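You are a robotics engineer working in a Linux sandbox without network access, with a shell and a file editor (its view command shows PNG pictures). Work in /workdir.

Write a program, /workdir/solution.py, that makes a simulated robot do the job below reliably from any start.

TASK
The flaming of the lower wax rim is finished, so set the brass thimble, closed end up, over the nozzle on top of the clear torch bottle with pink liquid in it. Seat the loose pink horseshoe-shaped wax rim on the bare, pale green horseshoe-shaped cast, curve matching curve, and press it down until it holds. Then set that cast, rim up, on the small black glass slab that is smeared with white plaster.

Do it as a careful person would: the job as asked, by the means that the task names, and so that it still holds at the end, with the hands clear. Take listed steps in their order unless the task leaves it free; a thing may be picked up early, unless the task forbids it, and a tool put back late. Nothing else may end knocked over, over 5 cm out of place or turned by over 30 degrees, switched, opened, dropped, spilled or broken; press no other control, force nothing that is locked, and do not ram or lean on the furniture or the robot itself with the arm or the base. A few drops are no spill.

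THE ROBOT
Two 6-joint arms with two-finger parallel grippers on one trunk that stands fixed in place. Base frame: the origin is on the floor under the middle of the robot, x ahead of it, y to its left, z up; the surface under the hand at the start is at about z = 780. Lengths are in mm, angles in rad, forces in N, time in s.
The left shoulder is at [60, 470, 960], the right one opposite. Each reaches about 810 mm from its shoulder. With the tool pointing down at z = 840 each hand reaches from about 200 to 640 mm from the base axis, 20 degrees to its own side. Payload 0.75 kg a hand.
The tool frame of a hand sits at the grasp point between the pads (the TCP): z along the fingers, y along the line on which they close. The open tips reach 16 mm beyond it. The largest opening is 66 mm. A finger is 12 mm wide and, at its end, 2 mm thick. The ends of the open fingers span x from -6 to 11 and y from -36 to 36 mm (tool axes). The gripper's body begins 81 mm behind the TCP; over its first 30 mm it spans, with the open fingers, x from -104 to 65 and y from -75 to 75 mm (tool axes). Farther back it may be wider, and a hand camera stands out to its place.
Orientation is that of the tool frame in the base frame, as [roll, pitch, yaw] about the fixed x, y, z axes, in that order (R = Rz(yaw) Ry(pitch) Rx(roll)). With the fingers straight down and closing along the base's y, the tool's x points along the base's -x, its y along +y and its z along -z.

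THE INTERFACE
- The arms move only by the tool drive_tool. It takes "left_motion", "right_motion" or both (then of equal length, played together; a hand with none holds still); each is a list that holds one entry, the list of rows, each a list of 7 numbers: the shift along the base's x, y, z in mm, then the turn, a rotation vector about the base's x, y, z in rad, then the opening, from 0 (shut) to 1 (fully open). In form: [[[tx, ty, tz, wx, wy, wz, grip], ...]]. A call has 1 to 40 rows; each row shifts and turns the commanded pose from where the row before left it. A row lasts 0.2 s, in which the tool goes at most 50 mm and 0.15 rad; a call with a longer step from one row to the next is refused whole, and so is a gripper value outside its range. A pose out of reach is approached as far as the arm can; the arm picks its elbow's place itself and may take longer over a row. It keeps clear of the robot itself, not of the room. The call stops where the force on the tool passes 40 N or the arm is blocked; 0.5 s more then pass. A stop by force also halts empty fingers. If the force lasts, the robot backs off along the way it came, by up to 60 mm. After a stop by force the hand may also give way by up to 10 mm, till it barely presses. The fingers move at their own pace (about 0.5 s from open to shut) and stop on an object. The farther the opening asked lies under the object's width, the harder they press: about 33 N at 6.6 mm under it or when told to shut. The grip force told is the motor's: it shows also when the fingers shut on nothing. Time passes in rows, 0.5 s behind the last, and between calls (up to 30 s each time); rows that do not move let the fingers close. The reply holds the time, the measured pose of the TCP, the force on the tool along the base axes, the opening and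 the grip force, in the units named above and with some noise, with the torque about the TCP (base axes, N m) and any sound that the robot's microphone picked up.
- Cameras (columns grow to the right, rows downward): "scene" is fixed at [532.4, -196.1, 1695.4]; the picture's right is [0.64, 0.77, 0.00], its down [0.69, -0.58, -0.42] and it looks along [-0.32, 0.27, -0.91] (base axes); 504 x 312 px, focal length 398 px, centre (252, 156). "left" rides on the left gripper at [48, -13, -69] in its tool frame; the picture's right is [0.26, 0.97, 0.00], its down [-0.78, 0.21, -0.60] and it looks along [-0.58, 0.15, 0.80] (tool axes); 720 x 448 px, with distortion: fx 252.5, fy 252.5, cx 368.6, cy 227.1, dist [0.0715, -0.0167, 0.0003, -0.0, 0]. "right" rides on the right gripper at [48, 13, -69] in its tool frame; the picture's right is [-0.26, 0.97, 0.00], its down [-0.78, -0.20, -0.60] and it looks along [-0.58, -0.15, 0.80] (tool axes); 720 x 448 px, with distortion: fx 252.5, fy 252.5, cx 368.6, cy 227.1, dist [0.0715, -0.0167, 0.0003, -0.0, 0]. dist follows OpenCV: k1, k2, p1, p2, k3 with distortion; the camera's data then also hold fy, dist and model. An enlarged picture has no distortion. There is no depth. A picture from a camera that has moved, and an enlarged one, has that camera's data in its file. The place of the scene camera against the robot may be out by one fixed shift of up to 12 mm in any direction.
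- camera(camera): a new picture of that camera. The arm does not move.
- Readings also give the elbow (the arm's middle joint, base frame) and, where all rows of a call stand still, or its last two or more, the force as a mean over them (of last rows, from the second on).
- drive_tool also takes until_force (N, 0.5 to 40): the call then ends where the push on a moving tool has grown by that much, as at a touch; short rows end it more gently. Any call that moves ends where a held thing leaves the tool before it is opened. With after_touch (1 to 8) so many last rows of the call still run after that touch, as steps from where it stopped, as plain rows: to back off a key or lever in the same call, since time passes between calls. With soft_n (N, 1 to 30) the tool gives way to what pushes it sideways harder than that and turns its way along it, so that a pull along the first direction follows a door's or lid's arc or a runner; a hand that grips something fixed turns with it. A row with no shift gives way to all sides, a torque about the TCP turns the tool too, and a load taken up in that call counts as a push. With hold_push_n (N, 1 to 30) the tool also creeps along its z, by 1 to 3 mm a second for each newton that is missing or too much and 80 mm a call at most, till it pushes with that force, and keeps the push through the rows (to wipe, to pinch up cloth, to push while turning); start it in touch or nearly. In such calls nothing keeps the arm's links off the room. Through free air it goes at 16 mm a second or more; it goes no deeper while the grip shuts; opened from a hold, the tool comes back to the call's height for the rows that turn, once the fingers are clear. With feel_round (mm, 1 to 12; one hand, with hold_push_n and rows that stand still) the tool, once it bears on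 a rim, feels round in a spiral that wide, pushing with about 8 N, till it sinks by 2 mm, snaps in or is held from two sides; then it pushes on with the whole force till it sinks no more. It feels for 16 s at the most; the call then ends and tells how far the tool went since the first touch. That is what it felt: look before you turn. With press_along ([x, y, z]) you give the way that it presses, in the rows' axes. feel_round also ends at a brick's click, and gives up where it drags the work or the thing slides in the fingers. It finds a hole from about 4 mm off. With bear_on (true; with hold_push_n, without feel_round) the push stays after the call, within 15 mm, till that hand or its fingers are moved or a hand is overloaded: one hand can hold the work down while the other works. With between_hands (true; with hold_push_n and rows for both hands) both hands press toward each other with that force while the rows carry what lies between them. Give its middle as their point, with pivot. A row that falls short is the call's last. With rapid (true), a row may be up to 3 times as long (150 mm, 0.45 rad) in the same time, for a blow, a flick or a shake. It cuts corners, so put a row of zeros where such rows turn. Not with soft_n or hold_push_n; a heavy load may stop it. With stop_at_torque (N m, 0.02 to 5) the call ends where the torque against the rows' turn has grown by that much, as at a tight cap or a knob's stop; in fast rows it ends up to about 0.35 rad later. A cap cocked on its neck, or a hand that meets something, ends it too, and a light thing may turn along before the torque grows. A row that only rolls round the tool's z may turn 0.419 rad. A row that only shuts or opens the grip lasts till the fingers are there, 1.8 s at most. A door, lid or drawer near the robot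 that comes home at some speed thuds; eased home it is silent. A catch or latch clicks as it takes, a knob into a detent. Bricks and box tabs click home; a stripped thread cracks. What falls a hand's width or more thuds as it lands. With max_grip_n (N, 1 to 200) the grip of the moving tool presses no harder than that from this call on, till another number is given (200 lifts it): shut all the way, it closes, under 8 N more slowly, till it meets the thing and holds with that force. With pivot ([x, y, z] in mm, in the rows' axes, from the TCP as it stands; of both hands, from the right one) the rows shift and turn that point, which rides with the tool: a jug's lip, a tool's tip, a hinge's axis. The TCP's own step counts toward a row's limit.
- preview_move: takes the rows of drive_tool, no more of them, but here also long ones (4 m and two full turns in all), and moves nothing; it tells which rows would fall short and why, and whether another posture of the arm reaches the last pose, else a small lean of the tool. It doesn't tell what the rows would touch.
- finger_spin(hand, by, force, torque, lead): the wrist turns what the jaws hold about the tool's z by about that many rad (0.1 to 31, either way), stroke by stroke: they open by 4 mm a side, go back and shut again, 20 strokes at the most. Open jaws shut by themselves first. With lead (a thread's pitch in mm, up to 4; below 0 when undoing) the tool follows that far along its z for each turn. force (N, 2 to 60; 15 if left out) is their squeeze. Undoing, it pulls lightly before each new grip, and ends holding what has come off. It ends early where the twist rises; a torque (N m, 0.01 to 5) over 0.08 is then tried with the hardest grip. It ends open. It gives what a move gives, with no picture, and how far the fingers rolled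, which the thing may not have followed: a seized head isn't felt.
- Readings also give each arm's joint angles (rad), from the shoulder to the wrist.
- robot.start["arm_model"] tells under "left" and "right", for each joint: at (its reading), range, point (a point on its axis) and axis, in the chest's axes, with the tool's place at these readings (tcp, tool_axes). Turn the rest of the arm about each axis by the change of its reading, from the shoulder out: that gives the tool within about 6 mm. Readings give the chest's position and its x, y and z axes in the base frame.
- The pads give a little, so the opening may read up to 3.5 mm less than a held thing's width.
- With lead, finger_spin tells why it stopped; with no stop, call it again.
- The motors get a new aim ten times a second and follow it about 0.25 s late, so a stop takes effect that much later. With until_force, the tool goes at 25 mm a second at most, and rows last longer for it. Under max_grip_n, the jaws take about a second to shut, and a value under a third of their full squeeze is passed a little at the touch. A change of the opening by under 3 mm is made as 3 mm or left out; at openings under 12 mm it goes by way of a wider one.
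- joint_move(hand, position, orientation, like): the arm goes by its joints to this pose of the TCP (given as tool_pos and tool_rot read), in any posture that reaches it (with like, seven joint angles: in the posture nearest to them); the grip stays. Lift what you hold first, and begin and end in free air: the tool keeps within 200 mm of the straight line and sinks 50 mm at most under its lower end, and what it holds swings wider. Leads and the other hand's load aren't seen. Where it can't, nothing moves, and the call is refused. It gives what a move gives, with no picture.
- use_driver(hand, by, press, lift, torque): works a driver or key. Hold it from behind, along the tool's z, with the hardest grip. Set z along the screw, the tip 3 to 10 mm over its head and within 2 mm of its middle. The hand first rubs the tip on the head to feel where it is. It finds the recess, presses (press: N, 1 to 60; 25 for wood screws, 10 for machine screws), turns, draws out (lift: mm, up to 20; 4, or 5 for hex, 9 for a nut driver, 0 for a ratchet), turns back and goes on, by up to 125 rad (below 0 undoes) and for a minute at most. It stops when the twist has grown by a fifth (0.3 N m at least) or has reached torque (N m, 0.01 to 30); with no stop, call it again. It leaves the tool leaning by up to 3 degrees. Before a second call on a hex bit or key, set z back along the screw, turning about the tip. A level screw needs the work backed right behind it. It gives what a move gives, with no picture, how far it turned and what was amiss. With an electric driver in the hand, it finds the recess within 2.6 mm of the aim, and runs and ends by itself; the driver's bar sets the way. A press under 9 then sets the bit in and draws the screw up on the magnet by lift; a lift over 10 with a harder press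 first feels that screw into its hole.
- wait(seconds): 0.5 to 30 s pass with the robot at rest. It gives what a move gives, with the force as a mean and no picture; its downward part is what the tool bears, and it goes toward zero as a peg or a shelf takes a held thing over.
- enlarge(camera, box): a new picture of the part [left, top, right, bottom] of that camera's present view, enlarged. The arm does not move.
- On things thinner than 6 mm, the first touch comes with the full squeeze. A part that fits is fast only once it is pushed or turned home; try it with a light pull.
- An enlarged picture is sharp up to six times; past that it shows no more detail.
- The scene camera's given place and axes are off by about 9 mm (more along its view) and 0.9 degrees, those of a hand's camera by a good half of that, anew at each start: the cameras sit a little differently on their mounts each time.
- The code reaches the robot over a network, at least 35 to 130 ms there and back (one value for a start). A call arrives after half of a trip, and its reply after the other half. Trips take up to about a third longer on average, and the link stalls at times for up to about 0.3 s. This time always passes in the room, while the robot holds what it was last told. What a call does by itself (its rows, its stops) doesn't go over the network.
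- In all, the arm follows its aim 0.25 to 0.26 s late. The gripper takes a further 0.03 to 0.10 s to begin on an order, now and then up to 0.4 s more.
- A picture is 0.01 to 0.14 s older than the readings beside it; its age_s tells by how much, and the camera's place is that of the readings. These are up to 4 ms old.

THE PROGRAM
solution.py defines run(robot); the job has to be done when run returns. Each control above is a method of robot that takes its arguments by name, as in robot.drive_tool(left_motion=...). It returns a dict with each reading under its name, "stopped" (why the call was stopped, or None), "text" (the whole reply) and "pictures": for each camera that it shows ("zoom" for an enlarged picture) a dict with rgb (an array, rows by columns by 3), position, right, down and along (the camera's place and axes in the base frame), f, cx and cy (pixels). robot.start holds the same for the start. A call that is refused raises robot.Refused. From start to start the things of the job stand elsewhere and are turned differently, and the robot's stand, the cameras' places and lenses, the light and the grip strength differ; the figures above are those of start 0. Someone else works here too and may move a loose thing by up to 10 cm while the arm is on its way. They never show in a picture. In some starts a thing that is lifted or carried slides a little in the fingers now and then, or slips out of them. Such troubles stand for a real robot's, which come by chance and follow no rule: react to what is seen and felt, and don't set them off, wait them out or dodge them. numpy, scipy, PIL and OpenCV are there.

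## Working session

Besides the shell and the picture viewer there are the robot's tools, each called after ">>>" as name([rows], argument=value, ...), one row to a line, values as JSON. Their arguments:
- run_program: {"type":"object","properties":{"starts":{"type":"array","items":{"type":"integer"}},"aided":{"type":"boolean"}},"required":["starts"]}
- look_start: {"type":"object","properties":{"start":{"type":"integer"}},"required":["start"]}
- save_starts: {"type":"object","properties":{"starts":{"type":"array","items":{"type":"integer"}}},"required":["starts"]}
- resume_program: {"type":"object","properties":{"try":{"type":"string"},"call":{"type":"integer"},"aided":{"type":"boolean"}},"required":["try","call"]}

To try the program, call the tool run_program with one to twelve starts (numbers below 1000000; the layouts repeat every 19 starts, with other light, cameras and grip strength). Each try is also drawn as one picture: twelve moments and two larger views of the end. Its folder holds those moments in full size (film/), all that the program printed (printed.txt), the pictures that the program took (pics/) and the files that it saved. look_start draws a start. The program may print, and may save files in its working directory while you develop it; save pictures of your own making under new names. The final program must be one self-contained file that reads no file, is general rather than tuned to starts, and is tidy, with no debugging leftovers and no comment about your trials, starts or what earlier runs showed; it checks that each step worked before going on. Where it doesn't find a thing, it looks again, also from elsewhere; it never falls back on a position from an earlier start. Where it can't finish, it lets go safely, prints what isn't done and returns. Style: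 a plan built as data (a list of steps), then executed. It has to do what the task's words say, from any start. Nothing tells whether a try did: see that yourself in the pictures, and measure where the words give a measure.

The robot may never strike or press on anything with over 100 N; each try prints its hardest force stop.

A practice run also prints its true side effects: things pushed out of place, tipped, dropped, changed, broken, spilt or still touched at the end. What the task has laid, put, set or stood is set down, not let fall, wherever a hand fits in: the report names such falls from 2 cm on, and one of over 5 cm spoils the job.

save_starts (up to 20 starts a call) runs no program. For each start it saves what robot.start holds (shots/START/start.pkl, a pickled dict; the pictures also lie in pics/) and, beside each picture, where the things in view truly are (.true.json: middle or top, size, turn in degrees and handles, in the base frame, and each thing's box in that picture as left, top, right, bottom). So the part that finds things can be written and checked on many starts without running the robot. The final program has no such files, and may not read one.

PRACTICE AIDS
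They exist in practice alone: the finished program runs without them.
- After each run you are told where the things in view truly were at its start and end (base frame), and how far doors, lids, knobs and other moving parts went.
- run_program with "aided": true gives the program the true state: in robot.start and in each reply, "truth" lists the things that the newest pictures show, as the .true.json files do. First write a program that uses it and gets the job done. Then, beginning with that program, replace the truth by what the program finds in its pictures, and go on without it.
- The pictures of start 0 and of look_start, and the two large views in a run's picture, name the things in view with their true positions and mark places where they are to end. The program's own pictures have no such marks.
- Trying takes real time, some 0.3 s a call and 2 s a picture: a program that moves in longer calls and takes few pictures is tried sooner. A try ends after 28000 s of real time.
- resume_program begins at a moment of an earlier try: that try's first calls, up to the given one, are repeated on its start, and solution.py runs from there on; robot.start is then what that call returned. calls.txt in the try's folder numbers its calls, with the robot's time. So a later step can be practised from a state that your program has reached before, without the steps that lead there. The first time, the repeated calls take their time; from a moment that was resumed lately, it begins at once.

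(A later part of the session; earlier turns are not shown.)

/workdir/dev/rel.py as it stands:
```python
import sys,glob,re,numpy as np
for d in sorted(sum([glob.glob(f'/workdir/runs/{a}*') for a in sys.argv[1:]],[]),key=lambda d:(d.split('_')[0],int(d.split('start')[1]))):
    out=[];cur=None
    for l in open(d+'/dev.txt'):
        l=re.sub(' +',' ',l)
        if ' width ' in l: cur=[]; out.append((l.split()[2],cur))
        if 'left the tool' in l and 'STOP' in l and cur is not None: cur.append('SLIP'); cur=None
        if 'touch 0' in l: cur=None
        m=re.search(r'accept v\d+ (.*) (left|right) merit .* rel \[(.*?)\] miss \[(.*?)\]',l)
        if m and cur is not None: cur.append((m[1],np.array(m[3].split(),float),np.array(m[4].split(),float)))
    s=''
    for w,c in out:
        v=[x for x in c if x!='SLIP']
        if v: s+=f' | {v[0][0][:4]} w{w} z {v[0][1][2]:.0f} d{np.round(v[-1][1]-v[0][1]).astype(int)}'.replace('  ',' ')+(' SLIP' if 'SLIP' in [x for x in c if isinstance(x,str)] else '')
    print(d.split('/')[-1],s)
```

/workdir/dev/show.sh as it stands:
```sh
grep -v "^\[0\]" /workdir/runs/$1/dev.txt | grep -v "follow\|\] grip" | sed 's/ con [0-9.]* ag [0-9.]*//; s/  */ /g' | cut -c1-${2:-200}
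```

>>> run_program(starts=[0,2,5,7,12,16,18,21,23,25,26,27], aided=true)

```text
start 0: the program ran to its end; ended at 172 s after 132 calls; force stops 0; side effects: none; picture: runs/023_start0/film.png
truly, at the start (base frame, mm): tall snuffing thimble middle [325.0, -228.0, 797.0], turned -35.0 degrees; torch head middle [473.0, -75.0, 916.0], turned 21.0 degrees; lower jaw cast middle [295.0, 145.0, 791.0], turned -15.0 degrees; mixing slab middle [476.0, 79.0, 782.0], turned 144.0 degrees; lower wax rim middle [344.0, 20.0, 790.0], turned -90.0 degrees; alcohol torch middle [473.0, -75.0, 843.0], turned 21.0 degrees; plaster lump middle [434.0, 79.0, 789.0], turned 147.0 degrees; hot rim plate middle [570.0, -134.0, 789.0], turned -87.0 degrees
truly, at the end (base frame, mm): tall snuffing thimble middle [472.0, -77.0, 926.0], turned -140.0 degrees; torch head middle [474.0, -75.0, 916.0], turned 23.0 degrees; lower jaw cast middle [505.0, 75.0, 796.0], turned 69.0 degrees; mixing slab middle [476.0, 79.0, 782.0], turned 144.0 degrees; sponge middle [555.0, -350.0, 796.0]; alcohol torch middle [474.0, -75.0, 843.0], turned 23.0 degrees; plaster lump middle [434.0, 79.0, 789.0], turned 147.0 degrees; lower wax rim middle [510.0, 73.0, 809.0], turned 67.0 degrees
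truly, parts that move: curing box door turns from 0 (shut) to 115 (open) degrees: 0 at the start, 0 to 0 on the way, 0 at the end; start button slides from 0 (shut) to 3 (open) mm: -0 at the start, -0 to -0 on the way, -0 at the end; tooth box lid turns from 0 (shut) to 170 (open) degrees: -0 at the start, -0 to -0 on the way, -0 at the end; tooth box lid turns from 0 (shut) to 170 (open) degrees: -0 at the start, -0 to -0 on the way, -0 at the end; tooth box lid turns from 0 (shut) to 170 (open) degrees: -0 at the start, -0 to -0 on the way, -0 at the end; tooth box lid turns from 0 (shut) to 170 (open) degrees: -0 at the start, -0 to -0 on the way, -0 at the end; pliers handle turns from 0 (shut) to -22 (open) degrees: 0 at the start, 0 to 0 on the way, 0 at the end; tooth box lid turns from 0 (shut) to 170 (open) degrees: -0 at the start, -0 to -0 on the way, -0 at the end
stopped in row 5 (left hand): the held thing left the tool; the commanded pose is now the measured one
the cast with the rim is not well seated on the slab

start 2: the program ran to its end; ended at 115 s after 92 calls; force stops 0; side effects: none; picture: runs/023_start2/film.png
truly, at the start (base frame, mm): tall snuffing thimble middle [437.0, 7.0, 797.0], turned 104.0 degrees; torch head middle [351.0, -140.0, 916.0], turned 95.0 degrees; lower jaw cast middle [334.0, 252.0, 791.0], turned 36.0 degrees; mixing slab middle [468.0, 109.0, 782.0], turned 80.0 degrees; alcohol torch middle [351.0, -140.0, 843.0], turned 95.0 degrees; lower wax rim middle [344.0, 20.0, 790.0], turned -90.0 degrees; plaster lump middle [449.0, 147.0, 789.0], turned 83.0 degrees; hot rim plate middle [570.0, -134.0, 789.0], turned -87.0 degrees; wax stick middle [679.0, 243.0, 785.0], turned -117.0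 degrees; wax spatula middle [684.0, 280.0, 790.0], turned -130.0 degrees; wax stick middle [694.0, 239.0, 786.0], turned -120.0 degrees
truly, at the end (base frame, mm): tall snuffing thimble middle [349.0, -140.0, 926.0], turned 95.0 degrees; torch head middle [351.0, -140.0, 916.0], turned 95.0 degrees; lower jaw cast middle [469.0, 82.0, 796.0], turned 24.0 degrees; mixing slab middle [468.0, 109.0, 782.0], turned 80.0 degrees; alcohol torch middle [351.0, -140.0, 843.0], turned 95.0 degrees; plaster lump middle [449.0, 147.0, 789.0], turned 83.0 degrees; sponge middle [555.0, -350.0, 796.0]; lower wax rim middle [471.0, 78.0, 809.0], turned 24.0 degrees
truly, parts that move: tooth box lid turns from 0 (shut) to 170 (open) degrees: -0 at the start, -0 to -0 on the way, -0 at the end; tooth box lid turns from 0 (shut) to 170 (open) degrees: -0 at the start, -0 to -0 on the way, -0 at the end; tooth box lid turns from 0 (shut) to 170 (open) degrees: -0 at the start, -0 to -0 on the way, -0 at the end; curing box door turns from 0 (shut) to 115 (open) degrees: 0 at the start, 0 to 0 on the way, 0 at the end; pliers handle turns from 0 (shut) to -22 (open) degrees: 0 at the start, 0 to 0 on the way, 0 at the end

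start 5: the program ran to its end; ended at 178 s after 136 calls; force stops 1, the hardest at 41 N; side effects: none; picture: runs/023_start5/film.png
truly, at the start (base frame, mm): tall snuffing thimble middle [251.0, -69.0, 797.0], turned -23.0 degrees; torch head middle [466.0, -72.0, 916.0], turned -44.0 degrees; lower jaw cast middle [287.0, 270.0, 791.0], turned -82.0 degrees; mixing slab middle [474.0, 124.0, 782.0], turned 29.0 degrees; lower wax rim middle [344.0, 70.0, 790.0], turned -90.0 degrees; alcohol torch middle [466.0, -72.0, 843.0], turned -44.0 degrees; plaster lump middle [491.0, 163.0, 789.0], turned 32.0 degrees; hot rim plate middle [570.0, -84.0, 789.0], turned -87.0 degrees; sponge middle [555.0, -300.0, 796.0]
truly, at the end (base frame, mm): tall snuffing thimble middle [465.0, -73.0, 926.0], turned -125.0 degrees; torch head middle [466.0, -72.0, 916.0], turned -44.0 degrees; lower jaw cast middle [452.0, 109.0, 796.0], turned -139.0 degrees; mixing slab middle [474.0, 124.0, 782.0], turned 30.0 degrees; lower wax rim middle [448.0, 113.0, 809.0], turned -133.0 degrees; plaster lump middle [492.0, 163.0, 789.0], turned 33.0 degrees; alcohol torch middle [466.0, -72.0, 843.0], turned -44.0 degrees; sponge middle [555.0, -300.0, 796.0]
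truly, parts that move: curing box door turns from 0 (shut) to 115 (open) degrees: 0 at the start, 0 to 0 on the way, 0 at the end; start button slides from 0 (shut) to 3 (open) mm: -0 at the start, -0 to -0 on the way, -0 at the end; tooth box lid turns from 0 (shut) to 170 (open) degrees: -0 at the start, -0 to -0 on the way, -0 at the end; tooth box lid turns from 0 (shut) to 170 (open) degrees: -0 at the start, -0 to -0 on the way, -0 at the end; tooth box lid turns from 0 (shut) to 170 (open) degrees: -0 at the start, -0 to -0 on the way, -0 at the end; tooth box lid turns from 0 (shut) to 170 (open) degrees: -0 at the start, -0 to -0 on the way, -0 at the end; pliers handle turns from 0 (shut) to -22 (open) degrees: 0 at the start, 0 to 0 on the way, 0 at the end
the rim does not hold on the cast
the rim does not hold on the cast

start 7: the program ran to its end; ended at 125 s after 103 calls; force stops 0; side effects: none; picture: runs/023_start7/film.png
truly, at the start (base frame, mm): tall snuffing thimble middle [319.0, -154.0, 797.0], turned -77.0 degrees; torch head middle [406.0, -32.0, 916.0], turned -10.0 degrees; lower jaw cast middle [404.0, 286.0, 791.0], turned 50.0 degrees; mixing slab middle [518.0, 140.0, 782.0], turned 68.0 degrees; alcohol torch middle [406.0, -32.0, 843.0], turned -10.0 degrees; lower wax rim middle [394.0, 70.0, 790.0], turned -90.0 degrees; plaster lump middle [507.0, 181.0, 789.0], turned 71.0 degrees; hot rim plate middle [620.0, -84.0, 789.0], turned -87.0 degrees
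truly, at the end (base frame, mm): tall snuffing thimble middle [405.0, -31.0, 926.0], turned -140.0 degrees; torch head middle [406.0, -32.0, 916.0], turned -10.0 degrees; lower jaw cast middle [520.0, 117.0, 796.0], turned 8.0 degrees; mixing slab middle [518.0, 140.0, 782.0], turned 68.0 degrees; alcohol torch middle [406.0, -32.0, 843.0], turned -10.0 degrees; plaster lump middle [507.0, 181.0, 789.0], turned 71.0 degrees; lower wax rim middle [521.0, 112.0, 809.0], turned 7.0 degrees; sponge middle [605.0, -300.0, 796.0]
truly, parts that move: middle drawer slides from 0 (shut) to 320 (open) mm: 0 at the start, 0 to 0 on the way, 0 at the end; curing box door turns from 0 (shut) to 115 (open) degrees: 0 at the start, 0 to 0 on the way, 0 at the end; tooth box lid turns from 0 (shut) to 170 (open) degrees: -0 at the start, -0 to -0 on the way, -0 at the end; tooth box lid turns from 0 (shut) to 170 (open) degrees: -0 at the start, -0 to -0 on the way, -0 at the end; pliers handle turns from 0 (shut) to -22 (open) degrees: 0 at the start, 0 to 0 on the way, 0 at the end

start 12: the program ran to its end; ended at 132 s after 100 calls; force stops 0; side effects: none; picture: runs/023_start12/film.png
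truly, at the start (base frame, mm): tall snuffing thimble middle [260.0, -71.0, 797.0], turned 81.0 degrees; torch head middle [392.0, -57.0, 916.0], turned 95.0 degrees; lower jaw cast middle [443.0, 250.0, 791.0], turned 152.0 degrees; mixing slab middle [463.0, 56.0, 782.0], turned -5.0 degrees; alcohol torch middle [392.0, -57.0, 843.0], turned 95.0 degrees; lower wax rim middle [344.0, 20.0, 790.0], turned -90.0 degrees; plaster lump middle [499.0, 78.0, 789.0], turned -2.0 degrees; hot rim plate middle [570.0, -134.0, 789.0], turned -87.0 degrees
truly, at the end (base frame, mm): tall snuffing thimble middle [393.0, -58.0, 926.0], turned -29.0 degrees; torch head middle [392.0, -57.0, 916.0], turned 94.0 degrees; lower jaw cast middle [435.0, 60.0, 796.0], turned -155.0 degrees; mixing slab middle [463.0, 56.0, 782.0], turned -5.0 degrees; alcohol torch middle [392.0, -57.0, 843.0], turned 94.0 degrees; sponge middle [555.0, -350.0, 796.0]; lower wax rim middle [433.0, 65.0, 809.0], turned -155.0 degrees
truly, parts that move: tooth box lid turns from 0 (shut) to 170 (open) degrees: -0 at the start, -0 to -0 on the way, -0 at the end; curing box door turns from 0 (shut) to 115 (open) degrees: 0 at the start, 0 to 0 on the way, 0 at the end; tooth box lid turns from 0 (shut) to 170 (open) degrees: -0 at the start, -0 to -0 on the way, -0 at the end; tooth box lid turns from 0 (shut) to 170 (open) degrees: -0 at the start, -0 to -0 on the way, -0 at the end; tooth box lid turns from 0 (shut) to 170 (open) degrees: -0 at the start, -0 to -0 on the way, -0 at the end; tooth box lid turns from 0 (shut) to 170 (open) degrees: -0 at the start, -0 to -0 on the way, -0 at the end; pliers handle turns from 0 (shut) to -22 (open) degrees: 0 at the start, 0 to 0 on the way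, 0 at the end
the fingers missed the rim

start 16: the program ran to its end; ended at 207 s after 198 calls; force stops 0; side effects: none; picture: runs/023_start16/film.png
truly, at the start (base frame, mm): tall snuffing thimble middle [451.0, -207.0, 797.0], turned -119.0 degrees; torch head middle [480.0, -110.0, 916.0], turned 72.0 degrees; lower jaw cast middle [285.0, 114.0, 791.0], turned -67.0 degrees; mixing slab middle [498.0, 76.0, 782.0], turned 24.0 degrees; alcohol torch middle [480.0, -110.0, 843.0], turned 72.0 degrees; lower wax rim middle [344.0, -30.0, 790.0], turned -90.0 degrees; plaster lump middle [519.0, 113.0, 789.0], turned 27.0 degrees; hot rim plate middle [570.0, -184.0, 789.0], turned -87.0 degrees; sponge middle [555.0, -400.0, 796.0]
truly, at the end (base frame, mm): tall snuffing thimble middle [480.0, -109.0, 926.0], turned 158.0 degrees; torch head middle [480.0, -110.0, 916.0], turned 72.0 degrees; lower jaw cast middle [305.0, 82.0, 791.0], turned -66.0 degrees; mixing slab middle [498.0, 76.0, 782.0], turned 24.0 degrees; alcohol torch middle [480.0, -110.0, 843.0], turned 72.0 degrees; lower wax rim middle [338.0, -38.0, 790.0], turned -45.0 degrees; sponge middle [555.0, -400.0, 796.0]
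truly, parts that move: curing box door turns from 0 (shut) to 115 (open) degrees: 0 at the start, 0 to 0 on the way, 0 at the end; kitchen scale tare button slides from 0 (shut) to 2 (open) mm: -0 at the start, -0 to -0 on the way, -0 at the end; tooth box lid turns from 0 (shut) to 170 (open) degrees: -0 at the start, -0 to -0 on the way, -0 at the end; dial turns from 0 (shut) to 355 (open) degrees: 0 at the start, 0 to 0 on the way, 0 at the end; tooth box lid turns from 0 (shut) to 170 (open) degrees: -0 at the start, -0 to -0 on the way, -0 at the end; tooth box lid turns from 0 (shut) to 170 (open) degrees: -0 at the start, -0 to -0 on the way, -0 at the end; pliers handle turns from 0 (shut) to -22 (open) degrees: 0 at the start, 0 to 0 on the way, 0 at the end
the rim did not come to rest on the cast
the rim did not come to rest on the cast
the rim did not come to rest on the cast
the rim did not come to rest on the cast
the rim did not come to rest on the cast
the rim did not come to rest on the cast
the rim did not come to rest on the cast
the rim did not come to rest on the cast
the rim did not come to rest on the cast
the rim did not come to rest on the cast
the rim did not come to rest on the cast
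the rim did not come to rest on the cast
Not done: seat the rim on the cast and press it until it holds
Not done: set the cast on the slab

start 18: the program ran to its end; ended at 124 s after 88 calls; force stops 0; side effects: none; picture: runs/023_start18/film.png
truly, at the start (base frame, mm): tall snuffing thimble middle [254.0, 46.0, 797.0], turned 32.0 degrees; torch head middle [447.0, -186.0, 916.0], turned 89.0 degrees; lower jaw cast middle [284.0, 136.0, 791.0], turned 18.0 degrees; mixing slab middle [461.0, 71.0, 782.0], turned 1.0 degrees; lower wax rim middle [344.0, 20.0, 790.0], turned -90.0 degrees; alcohol torch middle [447.0, -186.0, 843.0], turned 89.0 degrees; plaster lump middle [495.0, 96.0, 789.0], turned 4.0 degrees; hot rim plate middle [570.0, -134.0, 789.0], turned -87.0 degrees
truly, at the end (base frame, mm): tall snuffing thimble middle [446.0, -187.0, 926.0], turned -136.0 degrees; torch head middle [447.0, -186.0, 916.0], turned 89.0 degrees; lower jaw cast middle [446.0, 57.0, 796.0], turned 75.0 degrees; mixing slab middle [461.0, 71.0, 782.0], turned 1.0 degrees; alcohol torch middle [447.0, -186.0, 843.0], turned 89.0 degrees; sponge middle [555.0, -350.0, 796.0]; lower wax rim middle [451.0, 56.0, 809.0], turned 75.0 degrees; plaster lump middle [495.0, 96.0, 789.0], turned 4.0 degrees
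truly, parts that move: curing box door turns from 0 (shut) to 115 (open) degrees: 0 at the start, 0 to 0 on the way, 0 at the end; start button slides from 0 (shut) to 3 (open) mm: -0 at the start, -0 to -0 on the way, -0 at the end; tooth box lid turns from 0 (shut) to 170 (open) degrees: -0 at the start, -0 to -0 on the way, -0 at the end; top drawer slides from 0 (shut) to 320 (open) mm: 0 at the start, 0 to 0 on the way, 0 at the end; pliers handle turns from 0 (shut) to -22 (open) degrees: 0 at the start, 0 to 0 on the way, 0 at the end; tooth box lid turns from 0 (shut) to 170 (open) degrees: -0 at the start, -0 to -0 on the way, -0 at the end; tooth box lid turns from 0 (shut) to 170 (open) degrees: -0 at the start, -0 to -0 on the way, -0 at the end

start 21: the program ran to its end; ended at 111 s after 91 calls; force stops 0; side effects: none; picture: runs/023_start21/film.png
truly, at the start (base frame, mm): tall snuffing thimble middle [437.0, 7.0, 797.0], turned 104.0 degrees; torch head middle [351.0, -140.0, 916.0], turned 95.0 degrees; lower jaw cast middle [334.0, 252.0, 791.0], turned 36.0 degrees; mixing slab middle [468.0, 109.0, 782.0], turned 80.0 degrees; alcohol torch middle [351.0, -140.0, 843.0], turned 95.0 degrees; lower wax rim middle [344.0, 20.0, 790.0], turned -90.0 degrees; plaster lump middle [449.0, 147.0, 789.0], turned 83.0 degrees; hot rim plate middle [570.0, -134.0, 789.0], turned -87.0 degrees; wax stick middle [679.0, 243.0, 785.0], turned -117.0 degrees; wax spatula middle [684.0, 280.0, 790.0], turned -130.0 degrees; wax stick middle [694.0, 239.0, 786.0], turned -120.0 degrees
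truly, at the end (base frame, mm): tall snuffing thimble middle [348.0, -141.0, 926.0], turned 45.0 degrees; torch head middle [351.0, -140.0, 916.0], turned 95.0 degrees; lower jaw cast middle [470.0, 86.0, 796.0], turned 18.0 degrees; mixing slab middle [468.0, 109.0, 782.0], turned 80.0 degrees; alcohol torch middle [351.0, -140.0, 843.0], turned 95.0 degrees; plaster lump middle [449.0, 147.0, 789.0], turned 83.0 degrees; sponge middle [555.0, -350.0, 796.0]; lower wax rim middle [471.0, 81.0, 809.0], turned 17.0 degrees
truly, parts that move: tooth box lid turns from 0 (shut) to 170 (open) degrees: -0 at the start, -0 to -0 on the way, -0 at the end; tooth box lid turns from 0 (shut) to 170 (open) degrees: -0 at the start, -0 to -0 on the way, -0 at the end; tooth box lid turns from 0 (shut) to 170 (open) degrees: -0 at the start, -0 to -0 on the way, -0 at the end; tooth box lid turns from 0 (shut) to 170 (open) degrees: -0 at the start, -0 to -0 on the way, -0 at the end; curing box door turns from 0 (shut) to 115 (open) degrees: 0 at the start, 0 to 0 on the way, 0 at the end; tooth box lid turns from 0 (shut) to 170 (open) degrees: -0 at the start, -0 to -0 on the way, -0 at the end; pliers handle turns from 0 (shut) to -22 (open) degrees: 0 at the start, 0 to 0 on the way, 0 at the end

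start 23: the program ran to its end; ended at 121 s after 84 calls; force stops 0; side effects: none; picture: runs/023_start23/film.png
truly, at the start (base frame, mm): tall snuffing thimble middle [381.0, -140.0, 797.0], turned 137.0 degrees; torch head middle [442.0, -58.0, 916.0], turned 113.0 degrees; lower jaw cast middle [359.0, 186.0, 791.0], turned -112.0 degrees; mixing slab middle [509.0, 83.0, 782.0], turned 101.0 degrees; alcohol torch middle [442.0, -58.0, 843.0], turned 113.0 degrees; lower wax rim middle [344.0, 20.0, 790.0], turned -90.0 degrees; plaster lump middle [478.0, 112.0, 789.0], turned 104.0 degrees; hot rim plate middle [570.0, -134.0, 789.0], turned -87.0 degrees
truly, at the end (base frame, mm): tall snuffing thimble middle [440.0, -59.0, 926.0], turned 88.0 degrees; torch head middle [442.0, -58.0, 916.0], turned 113.0 degrees; lower jaw cast middle [523.0, 56.0, 796.0], turned 27.0 degrees; mixing slab middle [509.0, 83.0, 782.0], turned 101.0 degrees; alcohol torch middle [442.0, -58.0, 843.0], turned 113.0 degrees; sponge middle [555.0, -350.0, 796.0]; plaster lump middle [478.0, 112.0, 789.0], turned 104.0 degrees
truly, parts that move: curing box door turns from 0 (shut) to 115 (open) degrees: 0 at the start, 0 to 0 on the way, 0 at the end; start button slides from 0 (shut) to 3 (open) mm: -0 at the start, -0 to -0 on the way, -0 at the end; tooth box lid turns from 0 (shut) to 170 (open) degrees: -0 at the start, -0 to -0 on the way, -0 at the end; tooth box lid turns from 0 (shut) to 170 (open) degrees: -0 at the start, -0 to -0 on the way, -0 at the end; tooth box lid turns from 0 (shut) to 170 (open) degrees: -0 at the start, -0 to -0 on the way, -0 at the end; tooth box lid turns from 0 (shut) to 170 (open) degrees: -0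 at the start, -0 to -0 on the way, -0 at the end; pliers handle turns from 0 (shut) to -22 (open) degrees: 0 at the start, 0 to 0 on the way, 0 at the end; tooth box lid turns from 0 (shut) to 170 (open) degrees: -0 at the start, -0 to -0 on the way, -0 at the end

start 25: the program ran to its end; ended at 143 s after 114 calls; force stops 1, the hardest at 40 N; side effects: none; picture: runs/023_start25/film.png
truly, at the start (base frame, mm): tall snuffing thimble middle [279.0, 17.0, 797.0], turned -81.0 degrees; torch head middle [480.0, -85.0, 916.0], turned -172.0 degrees; lower jaw cast middle [362.0, 164.0, 791.0], turned 142.0 degrees; mixing slab middle [505.0, 125.0, 782.0], turned 33.0 degrees; lower wax rim middle [344.0, 20.0, 790.0], turned -90.0 degrees; alcohol torch middle [480.0, -85.0, 843.0], turned -172.0 degrees; plaster lump middle [520.0, 164.0, 789.0], turned 36.0 degrees; hot rim plate middle [570.0, -134.0, 789.0], turned -87.0 degrees
truly, at the end (base frame, mm): tall snuffing thimble middle [480.0, -84.0, 926.0], turned -39.0 degrees; torch head middle [480.0, -85.0, 916.0], turned -172.0 degrees; lower jaw cast middle [479.0, 115.0, 796.0], turned -138.0 degrees; mixing slab middle [505.0, 125.0, 782.0], turned 33.0 degrees; lower wax rim middle [476.0, 119.0, 809.0], turned -140.0 degrees; sponge middle [555.0, -350.0, 796.0]; alcohol torch middle [480.0, -85.0, 843.0], turned -172.0 degrees; plaster lump middle [520.0, 164.0, 789.0], turned 36.0 degrees
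truly, parts that move: curing box door turns from 0 (shut) to 115 (open) degrees: 0 at the start, 0 to 0 on the way, 0 at the end; tooth box lid turns from 0 (shut) to 170 (open) degrees: -0 at the start, -0 to -0 on the way, -0 at the end; tooth box lid turns from 0 (shut) to 170 (open) degrees: -0 at the start, -0 to -0 on the way, -0 at the end; tooth box lid turns from 0 (shut) to 170 (open) degrees: -0 at the start, -0 to -0 on the way, -0 at the end; tooth box lid turns from 0 (shut) to 170 (open) degrees: -0 at the start, -0 to -0 on the way, -0 at the end; pliers handle turns from 0 (shut) to -22 (open) degrees: 0 at the start, 0 to 0 on the way, 0 at the end
the rim does not hold on the cast

start 26: the program ran to its end; ended at 211 s after 176 calls; force stops 0; side effects: none; picture: runs/023_start26/film.png
truly, at the start (base frame, mm): tall snuffing thimble middle [319.0, -154.0, 797.0], turned -77.0 degrees; torch head middle [406.0, -32.0, 916.0], turned -10.0 degrees; lower jaw cast middle [404.0, 286.0, 791.0], turned 50.0 degrees; mixing slab middle [518.0, 140.0, 782.0], turned 68.0 degrees; alcohol torch middle [406.0, -32.0, 843.0], turned -10.0 degrees; lower wax rim middle [394.0, 70.0, 790.0], turned -90.0 degrees; plaster lump middle [507.0, 181.0, 789.0], turned 71.0 degrees; hot rim plate middle [620.0, -84.0, 789.0], turned -87.0 degrees
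truly, at the end (base frame, mm): tall snuffing thimble middle [406.0, -31.0, 926.0], turned -139.0 degrees; torch head middle [406.0, -32.0, 916.0], turned -10.0 degrees; lower jaw cast middle [436.0, 258.0, 791.0], turned 54.0 degrees; mixing slab middle [518.0, 140.0, 782.0], turned 68.0 degrees; lower wax rim middle [353.0, 120.0, 790.0], turned -91.0 degrees; plaster lump middle [507.0, 181.0, 789.0], turned 71.0 degrees; alcohol torch middle [406.0, -32.0, 843.0], turned -10.0 degrees
truly, parts that move: top drawer slides from 0 (shut) to 320 (open) mm: 0 at the start, 0 to 0 on the way, 0 at the end; middle drawer slides from 0 (shut) to 320 (open) mm: 0 at the start, 0 to 0 on the way, 0 at the end; curing box door turns from 0 (shut) to 115 (open) degrees: 0 at the start, 0 to 0 on the way, 0 at the end; tooth box lid turns from 0 (shut) to 170 (open) degrees: -0 at the start, -0 to -0 on the way, -0 at the end; tooth box lid turns from 0 (shut) to 170 (open) degrees: -0 at the start, -0 to -0 on the way, -0 at the end; pliers handle turns from 0 (shut) to -22 (open) degrees: 0 at the start, 0 to 0 on the way, 0 at the end; tooth box lid turns from 0 (shut) to 170 (open) degrees: -0 at the start, -0 to -0 on the way, -0 at the end
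the rim did not come to rest on the cast
the rim did not come to rest on the cast
the rim did not come to rest on the cast
the rim did not come to rest on the cast
the rim did not come to rest on the cast
the rim did not come to rest on the cast
the rim did not come to rest on the cast
the rim did not come to rest on the cast
the rim did not come to rest on the cast
the rim did not come to rest on the cast
the rim did not come to rest on the cast
the rim did not come to rest on the cast
Not done: seat the rim on the cast and press it until it holds
Not done: set the cast on the slab

start 27: the program ran to its end; ended at 232 s after 159 calls; force stops 0; side effects: none; picture: runs/023_start27/film.png
truly, at the start (base frame, mm): tall snuffing thimble middle [340.0, -263.0, 797.0], turned 153.0 degrees; torch head middle [406.0, -211.0, 916.0], turned 79.0 degrees; lower jaw cast middle [302.0, 124.0, 791.0], turned 140.0 degrees; mixing slab middle [496.0, 133.0, 782.0], turned -96.0 degrees; alcohol torch middle [406.0, -211.0, 843.0], turned 79.0 degrees; lower wax rim middle [344.0, -30.0, 790.0], turned -90.0 degrees; plaster lump middle [518.0, 96.0, 789.0], turned -93.0 degrees; hot rim plate middle [570.0, -184.0, 789.0], turned -87.0 degrees; sponge middle [555.0, -400.0, 796.0]
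truly, at the end (base frame, mm): tall snuffing thimble middle [405.0, -212.0, 926.0], turned 91.0 degrees; torch head middle [406.0, -211.0, 916.0], turned 80.0 degrees; lower jaw cast middle [307.0, 130.0, 791.0], turned 133.0 degrees; mixing slab middle [496.0, 133.0, 782.0], turned -96.0 degrees; alcohol torch middle [406.0, -211.0, 843.0], turned 80.0 degrees; lower wax rim middle [311.0, 134.0, 804.0], turned 132.0 degrees; sponge middle [555.0, -400.0, 796.0]; hot rim plate middle [570.0, -184.0, 789.0], turned -87.0 degrees; plaster lump middle [518.0, 96.0, 789.0], turned -93.0 degrees
truly, parts that move: kitchen scale tare button slides from 0 (shut) to 2 (open) mm: -0 at the start, -0 to -0 on the way, -0 at the end; curing box door turns from 0 (shut) to 115 (open) degrees: 0 at the start, 0 to 0 on the way, 0 at the end; start button slides from 0 (shut) to 3 (open) mm: -0 at the start, -0 to -0 on the way, -0 at the end; tooth box lid turns from 0 (shut) to 170 (open) degrees: -0 at the start, -0 to -0 on the way, -0 at the end; pliers handle turns from 0 (shut) to -22 (open) degrees: 0 at the start, 0 to 0 on the way, 0 at the end; dial turns from 0 (shut) to 355 (open) degrees: 0 at the start, 0 to 0 on the way, 0 at the end
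the cast is not where it was
the cast is nowhere to be seen
the cast is nowhere to be seen
the cast is nowhere to be seen
Not done: seat the rim on the cast and press it until it holds
Not done: set the cast on the slab
```

```bash
cd /workdir; python3 dev/sum.py 023 | cut -c1-420; python3 dev/rel.py 023 | cut -c1-200
```

```text
023_start0 [5]v014 slab merit 0.56; [25]v026 thimble sur 14; [51] SNAP; [72] STOP stopped in row 5 (left hand): the held thing left the tool; the commanded pose is now the measured o; [72] T: stopped in row 5 (left hand): the held thing left the tool; the commanded pose is now the measured one; [78]v056 rej cast with the rim right 0.00; [78]v057 rej cast with the rim scene 0.57; [97]v068 cast with the rim sur 5; [100
023_start2 [3]v009 rim merit 0.54; [55] SNAP; [86]v062 cast with the rim sur 8
023_start5 [43]v035 rim sur 16; [45]v037 rim sur 5; [52]v044 cast sur 6; [54] SNAP; press9; [55] TEXT ['heard: pop']; [56]v045 rim sur 6; [58]v047 rim sur 5; [58]v048 rej cast left 0.42; [58] T: the rim does not hold on the cast; [60]v049 rim sur 6; [69]v057 rim sur 5; press9; [72] SNAP; press13; [73] TEXT ['heard: pop']; [74]v059 rim sur 6; [76]v062 rej cast left 0.42; [76] T: the rim does not hold on the cast; pres
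023_start7 [5]v015 slab merit 0.57; [56] SNAP; [57]v046 rim sur 5; [59] TEXT ['heard: pop']; [61] SNAP; [62]v050 rim sur 5; [64] TEXT ['heard: pop']; [65] SNAP; [95]v072 rej thimble scene 1.00; [100]v075 rej thimble left 0.00
023_start12 [37] T: the fingers missed the rim; [44]v034 rim merit 0.66; [44]v035 rej rim right 0.00; [61] SNAP
023_start16 [4]v012 cast merit 0.67; [45]v038 rim sur 5; [47]v039 rim sur 5; [57] T: the rim did not come to rest on the cast; [68]v058 cast sur 7; [69] T: the rim did not come to rest on the cast; [83] T: the rim did not come to rest on the cast; [96]v082 cast sur 7; [97] T: the rim did not come to rest on the cast; [107] T: the rim did not come to rest on the cast; [116]v098 cast sur 8; [117] T: the rim did not com
023_start18 [2]v006 torch merit 0.61; [21]v021 thimble sur 11; [34]v031 rim sur 7; [50] SNAP; [82]v060 cast with the rim sur 8
023_start21 [20]v021 thimble sur 20; [29]v029 thimble sur 14; [29]v030 torch sur 5; [46]v037 rim sur 6; [51] SNAP; [85]v065 cast with the rim sur 6
023_start23 [3]v009 rim merit 0.67; [48] SNAP; [78]v058 cast with the rim sur 6
023_start25 [19]v020 thimble sur 6; [45]v035 rim sur 9; press9; press13; press17; press21; [58] STOP stopped in row 5 (left hand): the force on the tool passed its limit at 40 N (the readings are from ; [59]v043 rim sur 13; [61]v045 rim sur 8; [61]v046 rej cast left 0.34; [61] T: the rim does not hold on the cast; press9; press13; press17; press21; press25; [77] SNAP; [78]v055 rim sur 7; [78]v056 cast sur 6
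023_start26 [4]v012 cast merit 0.61; [39]v033 rim merit 0.57; [41]v034 rim merit 0.61; [43]v036 rim merit 0.59; [45]v038 rim merit 0.58; [47]v040 rim merit 0.63; [50]v042 rim sur 7; [50]v043 cast sur 7; [51] T: the rim did not come to rest on the cast; [60]v051 cast sur 7; [61] T: the rim did not come to rest on the cast; [72]v061 cast sur 6; [73] T: the rim did not come to rest on the cast; [84]v071 cast sur 7; [85]
023_start27 [3]v009 rim merit 0.63; [53]v044 rim sur 7; [54] SNAP; [58]v048 rim sur 8; [60] TEXT ['heard: pop']; [61] SNAP; [63]v050 rej cast left 0.58; [63] T: the cast is not where it was; [67]v052 rej cast right 0.54; [72]v053 rej cast right 0.56; [92]v054 rej cast left 0.42; [96] T: the cast is nowhere to be seen; [123]v055 rej cast left 0.44; [127] T: the cast is nowhere to be seen; [154]v056 rej cast left 0.42;
023_start0  | thim w28.80 z 28 d[0 0 0] | rim w11.00 z 26 d[0 0 0] | cast w10.30 z 37 d[0 0 0] SLIP | cast w10.30 z 36 d[0 0 0] | cast w10.30 z 38 d[0 0 0]
023_start2  | thim w28.60 z 26 d[1 0 0] | rim w10.70 z 26 d[0 0 0] | cast w10.50 z 37 d[0 0 0]
023_start5  | thim w28.80 z 28 d[-1 0 1] | rim w13.00 z 22 d[-2 -1 3] | cast w10.60 z 38 d[0 0 0]
023_start7  | thim w28.70 z 28 d[ 0 0 -1] | rim w10.60 z 22 d[-1 0 1] | cast w10.40 z 36 d[ 0 0 -1]
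023_start12  | thim w28.70 z 28 d[ 0 0 -1] | rim w11.00 z 26 d[0 0 0] | cast w10.60 z 35 d[0 0 0]
023_start16  | thim w28.60 z 25 d[0 0 1] | rim w12.80 z 16 d[-1 1 -1]
023_start18  | thim w28.50 z 25 d[0 0 4] | rim w10.20 z 25 d[0 2 2] | cast w10.80 z 39 d[0 0 1]
023_start21  | thim w28.60 z 28 d[3 0 4] | rim w10.70 z 25 d[0 0 1] | cast w10.40 z 36 d[0 0 0]
023_start23  | thim w28.80 z 26 d[0 0 0] | rim w10.50 z 22 d[0 0 0] | cast w10.70 z 37 d[0 0 0]
023_start25  | thim w28.60 z 27 d[0 0 2] | rim w10.20 z 24 d[-1 0 -2] | cast w10.20 z 36 d[0 0 0]
023_start26  | thim w28.90 z 29 d[0 0 0] | rim w13.30 z 23 d[ 0 1 -1]
023_start27  | thim w29.00 z 26 d[0 0 0] | rim w12.50 z 19 d[ 0 0 -2]
```

```bash
cd /workdir; cat > dev/from.sh <<'E'
# from.sh RUN pattern nth count
bash /workdir/dev/show.sh $1 ${5:-190} | awk -v p="$2" -v n=$3 -v c=$4 '$0~p{k++} k>=n && m++<c' | sed 's/accept //; s/ merit / m/; s/ len / l/; s/\. / /g; s/\.0\([],]\)/\1/g'
E
bash dev/from.sh 023_start16 width 2 26; echo; bash dev/from.sh 023_start26 width 2 26
```

```text
[43] width 12.80 8.40
[45] v038 rim left m0.88 l231 sur 5.40 at [351.4 -28 813.5] yaw -88.7 tilt 7.0 rel [10.5 17.6 16.2] miss [-2.2 0.5 4.2 2.9 6.2 1.7] TRUE [343, -27, 815] -88.0 14
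[45] view cast [ 0 60 0.] 386.51 387.51
[45] route left 871.64 2.00 6.44 18.40
[47] v039 rim left m0.89 l239 sur 5.08 at [290.7 167.4 842.7] yaw -66.8 tilt 5.7 rel [ 9.9 18.5 16.6] miss [-0.5 1 -0.3 5 2.8 0.3] TRUE [282, 167, 845] -66.0 12
[47] v040 cast left m0.99 l314 sur 2.56 at [293.1 109.3 790.4] yaw -67.3 tilt 0.1 TRUE [285, 114, 791] -67.0 0
[49] v041 rim left m0.95 l235 sur 3.84 at [291.1 107.2 825.6] yaw -67.3 tilt 2.8 rel [ 9.9 18.7 16.2] miss [-0.7 1 0 6.4 4.5 0.4] TRUE [280, 110, 828] -67.0 7
[49] v042 cast left m0.98 l162 sur 0.96 at [292.8 109.4 790.4] yaw -67.3 tilt 0.1 TRUE [285, 114, 791] -67.0 0
[49] align [ 0.9 1.5 -0.5 2.1 1.1 -0.8]
[51] v043 rim left m0.99 l229 sur 3.83 at [287.5 108.6 811.8] yaw -67.4 tilt 2.6 rel [ 9.8 18.8 15.9] miss [-0.8 1 0.4 7.5 5.8 0.3] TRUE [277, 111, 814] -67.0 6
[51] v044 cast left m0.96 l150 sur 1.41 at [292.4 109.3 790.3] yaw -67.2 tilt 0.1 TRUE [285, 114, 791] -67.0 0
[51] align [-2.4 -0.5 -1.2 2.1 0.4 -0.7]
[53] v045 rim left m1.00 l232 sur 3.19 at [288 109.4 812.4] yaw -67.5 tilt 1.5 rel [ 9.8 18.8 15.6] miss [-0.9 1 0.6 8.1 6.6 0.2] TRUE [279, 112, 816] -67.0 4
[53] v046 cast left m0.96 l158 sur 1.80 at [292.1 109.1 790.3] yaw -67.2 tilt 0.1 TRUE [285, 114, 791] -67.0 0
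[53] align [-0.9 -1 -0.2 1.2 0.3 -0.6]
[54] touch 0 [ 0.8 -1 5.6] [-2.5, 1.6, 16.8]
[55] touch 3 [ 1 -1.4 5.4] [-2.8, 1.1, 18.5]
[56] v047 rim left m1.00 l230 sur 2.55 at [289.7 106.4 808.3] yaw -67.2 tilt 0.6 rel [ 9.8 18.8 15.3] miss [-1 0.9 0.9 8.4 7.2 0.1] TRUE [280, 110, 811] -67.0 1
[56] v048 cast left m0.95 l158 sur 4.99 at [291.7 109 790.2] yaw -67.2 tilt 0.1 TRUE [286, 111, 791] -67.0 0
[56] rel [-0.8 -0 5 0.3 -0.4 0 ]
[57] TROUBLE the rim did not come to rest on the cast
[57] view cast [ 0 60 0.] 390.04 391.04
[57] route left 0 2.81 -1.37 20.60
[59] v049 rim left m0.98 l240 sur 2.19 at [288.5 165.9 839.1] yaw -67.2 tilt 0.1 rel [ 9.9 18.8 14.9] miss [-1.1 0.8 1.2 8.6 7.6 0 ] TRUE [280, 169, 842] -66.0 1
[59] v050 cast left m0.99 l335 sur 2.78 at [291.7 108.9 790.3] yaw -67.3 tilt 0.1 TRUE [286, 111, 791] -67.0 0
[61] v051 rim left m0.99 l229 sur 1.75 at [289.9 105.8 825.5] yaw -67.0 tilt 0.0 rel [ 9.9 18.8 14.8] miss [-1.1 0.7 1.3 8.7 7.8 0 ] TRUE [281, 109, 827] -66.0 1

[37] width 13.30 7.80
[39] v033 rim left m0.57 l179 sur 2.40 at [386.5 74.2 812.5] yaw -94.7 tilt 2.6 rel [-3.9 16.5 23.1] miss [ 1.7 -1.4 2.9 -0 -2.9 -4.4] TRUE [391, 73, 814] -92.0 15
[39] view cast [ 0 60 0.] 448.64 545.69
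[39] route left 873.12 2.00 6.14 19.98
[41] v034 rim left m0.61 l177 sur 1.83 at [406.2 347.7 843.8] yaw 50.3 tilt 0.7 rel [-3.9 16.7 22.8] miss [ 1.9 -1.3 3.1 0.5 -3.3 -4.2] TRUE [407, 344, 845] 53.0 12
[41] v035 cast left m0.95 l433 sur 0.87 at [401.8 289.4 790.4] yaw 49.8 tilt 0.1 TRUE [404, 286, 791] 50.0 0
[43] v036 rim left m0.59 l171 sur 2.92 at [402.4 286.6 824.4] yaw 49.8 tilt 1.1 rel [-3.8 16.9 22.4] miss [ 2 -1 3.6 1.3 -4.3 -4 ] TRUE [403, 282, 826] 52.0 12
[43] v037 cast left m0.99 l229 sur 1.28 at [402 289.3 790.4] yaw 49.8 tilt 0.1 TRUE [404, 286, 791] 50.0 0
[43] align [-2.3 1.4 -0.7 0.9 -0.3 -0.1]
[45] v038 rim left m0.58 l170 sur 2.82 at [404.3 286.1 826.3] yaw 49.9 tilt 1.4 rel [-3.7 17 22 ] miss [ 2.1 -0.7 3.9 1.9 -5.1 -3.8] TRUE [405, 282, 828] 52.0 11
[45] v039 cast left m1.00 l242 sur 0.91 at [401.9 289.3 790.4] yaw 49.8 tilt 0.1 TRUE [404, 286, 791] 50.0 0
[45] align [ 0.2 1.4 0.3 1.3 -0.3 -0.2]
[47] v040 rim left m0.63 l172 sur 3.18 at [403.6 288.3 813.6] yaw 49.8 tilt 1.4 rel [-3.7 17.3 21.7] miss [ 2.2 -0.5 4.1 2.7 -6.1 -3.5] TRUE [405, 285, 815] 51.0 10
[47] v041 cast left m0.99 l217 sur 1.30 at [401.8 289.2 790.4] yaw 49.8 tilt 0.1 TRUE [404, 286, 791] 50.0 0
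[47] align [-0.8 -1.3 0.6 1.2 -0.5 -0.3]
[48] touch 0 [ 1.5 -0 5.5] [-1.3, 1.4, 23.6]
[49] touch 3 [ 3.1 -0.7 4.2] [-2.6, 1.6, 19.5]
[50] v042 rim left m0.68 l170 sur 6.78 at [407.1 285.9 809.4] yaw 50.2 tilt 2.5 rel [-4.2 17.5 19.7] miss [ 0.3 0.3 2 0.7 -2.6 0.3] TRUE [408, 282, 811] 52.0 9
[50] v043 cast left m0.99 l217 sur 7.20 at [404.5 286.6 790.3] yaw 51.4 tilt 0.1 TRUE [406, 284, 791] 52.0 0
[50] rel [ 1.8 0.3 6.6 -0.2 -2.5 -1.3]
[51] TROUBLE the rim did not come to rest on the cast
[51] view cast [ 0 60 0.] 456.50 570.96
[51] route left 0 1.97 3.33 21.04
[53] v044 rim left m0.72 l168 sur 3.58 at [405.4 345 838.3] yaw 51.7 tilt 1.8 rel [-3.7 17.7 18.7] miss [ 0.3 1.1 2.8 1.9 -3.8 1 ] TRUE [407, 341, 839] 54.0 9
[53] v045 cast left m0.98 l411 sur 3.49 at [403.9 286.6 790.3] yaw 52.3 tilt 0.2 TRUE [406, 284, 791] 53.0 0
[55] v046 rim left m0.74 l167 sur 3.62 at [405.6 284.6 823.9] yaw 53.1 tilt 1.2 rel [-3.5 17.9 18.1] miss [ 0.4 1.6 3.3 2.7 -4.8 1.5] TRUE [407, 281, 824] 55.0 7
```

```bash
cd /workdir; bash dev/from.sh 023_start12 'view rim' 1 14 170; echo; bash dev/from.sh 023_start0 'touch 0' 4 16 170; echo;  bash dev/from.sh 023_start7 'touch 0' 2 22 150
```

```text
[28] view rim [0 0 0.] 441.24 474.68
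[28] route right 0 7.96 32.35 100.00
[29] route left 0 2.00 100.00 18.09
[31] v030 rim left m0.90 l324 sur 3.60 at [342.6 16.9 790.8] yaw -89.9 tilt 0.1 TRUE [344, 20, 790] -90.0 0
[33] v031 rim left m0.95 l335 sur 1.37 at [343.1 16.7 790.7] yaw -90.1 tilt 0.1 TRUE [344, 20, 790] -90.0 0
[33] align [-1.8 -0.8 -0.3 0.1 0.1 -0.1]
[35] v032 rim left m0.92 l325 sur 1.69 at [343.2 16.6 790.7] yaw -90.0 tilt 0.1 TRUE [344, 20, 790] -90.0 0
[35] align [ 0 -0.8 -0.1 -0.1 0.2 -0.2]
[37] width 27.00 0.00
[37] TROUBLE the fingers missed the rim
[43] candidate rim scene 0.29 0.69 [370.2 17.1]
[44] v033 rim scene m0.98 l391 sur 1.39 at [371.9 19 790.4] yaw -76.9 tilt 0.1 TRUE [372, 22, 790] -77.0 0
[44] v034 rim left m0.66 l468 sur 1.54 at [372.5 18.9 790.4] yaw -77.1 tilt 0.1 TRUE [372, 22, 790] -77.0 0
[44] reject v035 rim right m0.00 l0

[95] touch 0 [1.6 1.7 1.7] [6, -4.4, 6.8]
[96] touch 3 [2 1.6 1.3] [2, -1.4, 7.7]
[97] v068 cast with the rim left m0.85 l505 sur 5.31 at [502.5 81.1 796.3] yaw 84.5 tilt 1.4 rel [ 5.4 -15.6 36.3] miss [ 0.5 0.8 -0.3 1.7 -1 -0.2] TRUE [
[97] v069 slab left m0.93 l185 sur 1.04 at [476.9 83.9 782.3] yaw 144.5 tilt 0.2 TRUE [476, 79, 782] 144.0 0
[97] rel [ 2.1 -1.5 1.1 1.1 -0.8 0.1]
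[100] v070 slab left m0.84 l282 sur 1.65 at [477 84 782.3] yaw 144.5 tilt 0.2 TRUE [476, 79, 782] 144.0 0
[100] v071 cast with the rim left m0.84 l666 sur 1.99 at [503.7 88 796.5] yaw 78.9 tilt 2.1 rel [-19 -18.6 6.3] miss [ 6.8 -0.2 0 0.8 0.4 -5.6] TRUE [50
[100] rel [-19 -18.6 6.3 1.6 -1.3 -65.2]
[100] TROUBLE the cast with the rim is not well seated on the slab
[100] grasp 0.05 ('left', 28, array([ 12.1, -8.9, -55 ]))
[100] view cast with the rim [0 0 0.] 760.56 795.97
[100] route left 0 8.07 30.08 51.23
[102] v072 cast with the rim left m0.88 l673 sur 0.88 at [503.5 88.2 796.6] yaw 79.1 tilt 1.9 rel [-18.9 -18.7 6.4] miss [ 7 -0.1 0.2 0.7 0.3 -5.5] TRUE [
[102] v073 slab left m0.95 l324 sur 1.30 at [477 84 782.3] yaw 144.6 tilt 0.2 TRUE [476, 79, 782] 144.0 0
[104] v074 cast with the rim left m0.89 l644 sur 0.93 at [503.6 88.3 796.7] yaw 79.2 tilt 1.8 rel [-18.9 -18.8 6.5] miss [ 7 -0.2 0.3 0.5 0.2 -5.5] TRUE [
[104] align [ 0.8 -1 3.2 -0.4 0.2 0 ]

[55] touch 0 [ 2.1 -0.4 3.3] [1.2, -0.6, 11.2]
[56] TEXT ['heard: snap']
[56] touch 3 [ 2.6 -0.2 2.1] [-0.3, 1.8, 15.5]
[57] v046 rim left m0.83 l180 sur 5.01 at [405.3 285 804.4] yaw 50.6 tilt 1.1 rel [-3 17.3 23.3] miss [ 0 -0.3 -1 1.2 1.1 1.1] TRUE
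[57] v047 cast left m0.99 l231 sur 2.03 at [399.9 287.1 790.6] yaw 49.8 tilt 0.0 TRUE [404, 286, 791] 51.0 0
[57] rel [ 2.5 -2.1 1.2 0.5 0.9 0.8]
[58] press 5 [-0.1 -0.2 -0.2] [9.3, -5.3, 13.3] 10.40 12.40
[59] TEXT ['heard: pop']
[60] v048 rim left m0.80 l181 sur 1.17 at [405.1 285 804.6] yaw 50.6 tilt 1.6 rel [-3 17.4 23.3] miss [ 0.1 -0.3 -1 1.7 1.4 1.3] TRU
[60] v049 cast left m0.99 l231 sur 1.42 at [399.7 286.9 790.6] yaw 49.8 tilt 0.0 TRUE [403, 285, 791] 50.0 0
[60] rel [ 2.5 -2.1 1.1 0.9 1.2 0.8]
[61] TEXT ['heard: snap']
[62] v050 rim left m0.78 l182 sur 5.10 at [405.6 283.9 819.6] yaw 50.2 tilt 2.5 rel [-3.2 17 24.4] miss [-0.3 -0.7 -0.8 -1.7 1.1 -0.5]
[62] v051 cast left m0.99 l229 sur 1.08 at [400 284.6 805.5] yaw 49.3 tilt 2.7 rel [ -2.2 4.6 -14.4] miss [-0.2 -0.3 -0.1 -0 0.4 -0 
[63] touch 0 [ 0.4 -0.4 2.1] [3.1, -3.1, 9.7]
[64] TEXT ['heard: pop']
[64] touch 3 [ 0.7 -0 -0.1] [1.5, -2.1, 12.9]
[65] TEXT ['heard: snap']
[67] v052 cast left m0.94 l261 sur 0.67 at [397.2 282.1 790.6] yaw 58.7 tilt 0.0 TRUE [402, 281, 791] 59.0 0
[67] v053 rim left m0.90 l347 sur 1.26 at [402.3 279.4 803.2] yaw 58.6 tilt 1.7 rel [ 0.4 -5.4 12.7] miss [-2.6 -1.1 -0.9 3.3 -2.9 -0.9
[67] rel [ 0.4 -5.4 12.7 1.7 0 -0.2]
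[67] grasp 0.07 ('left', 28, array([ 8.4, -1.3, -56.4]))
```

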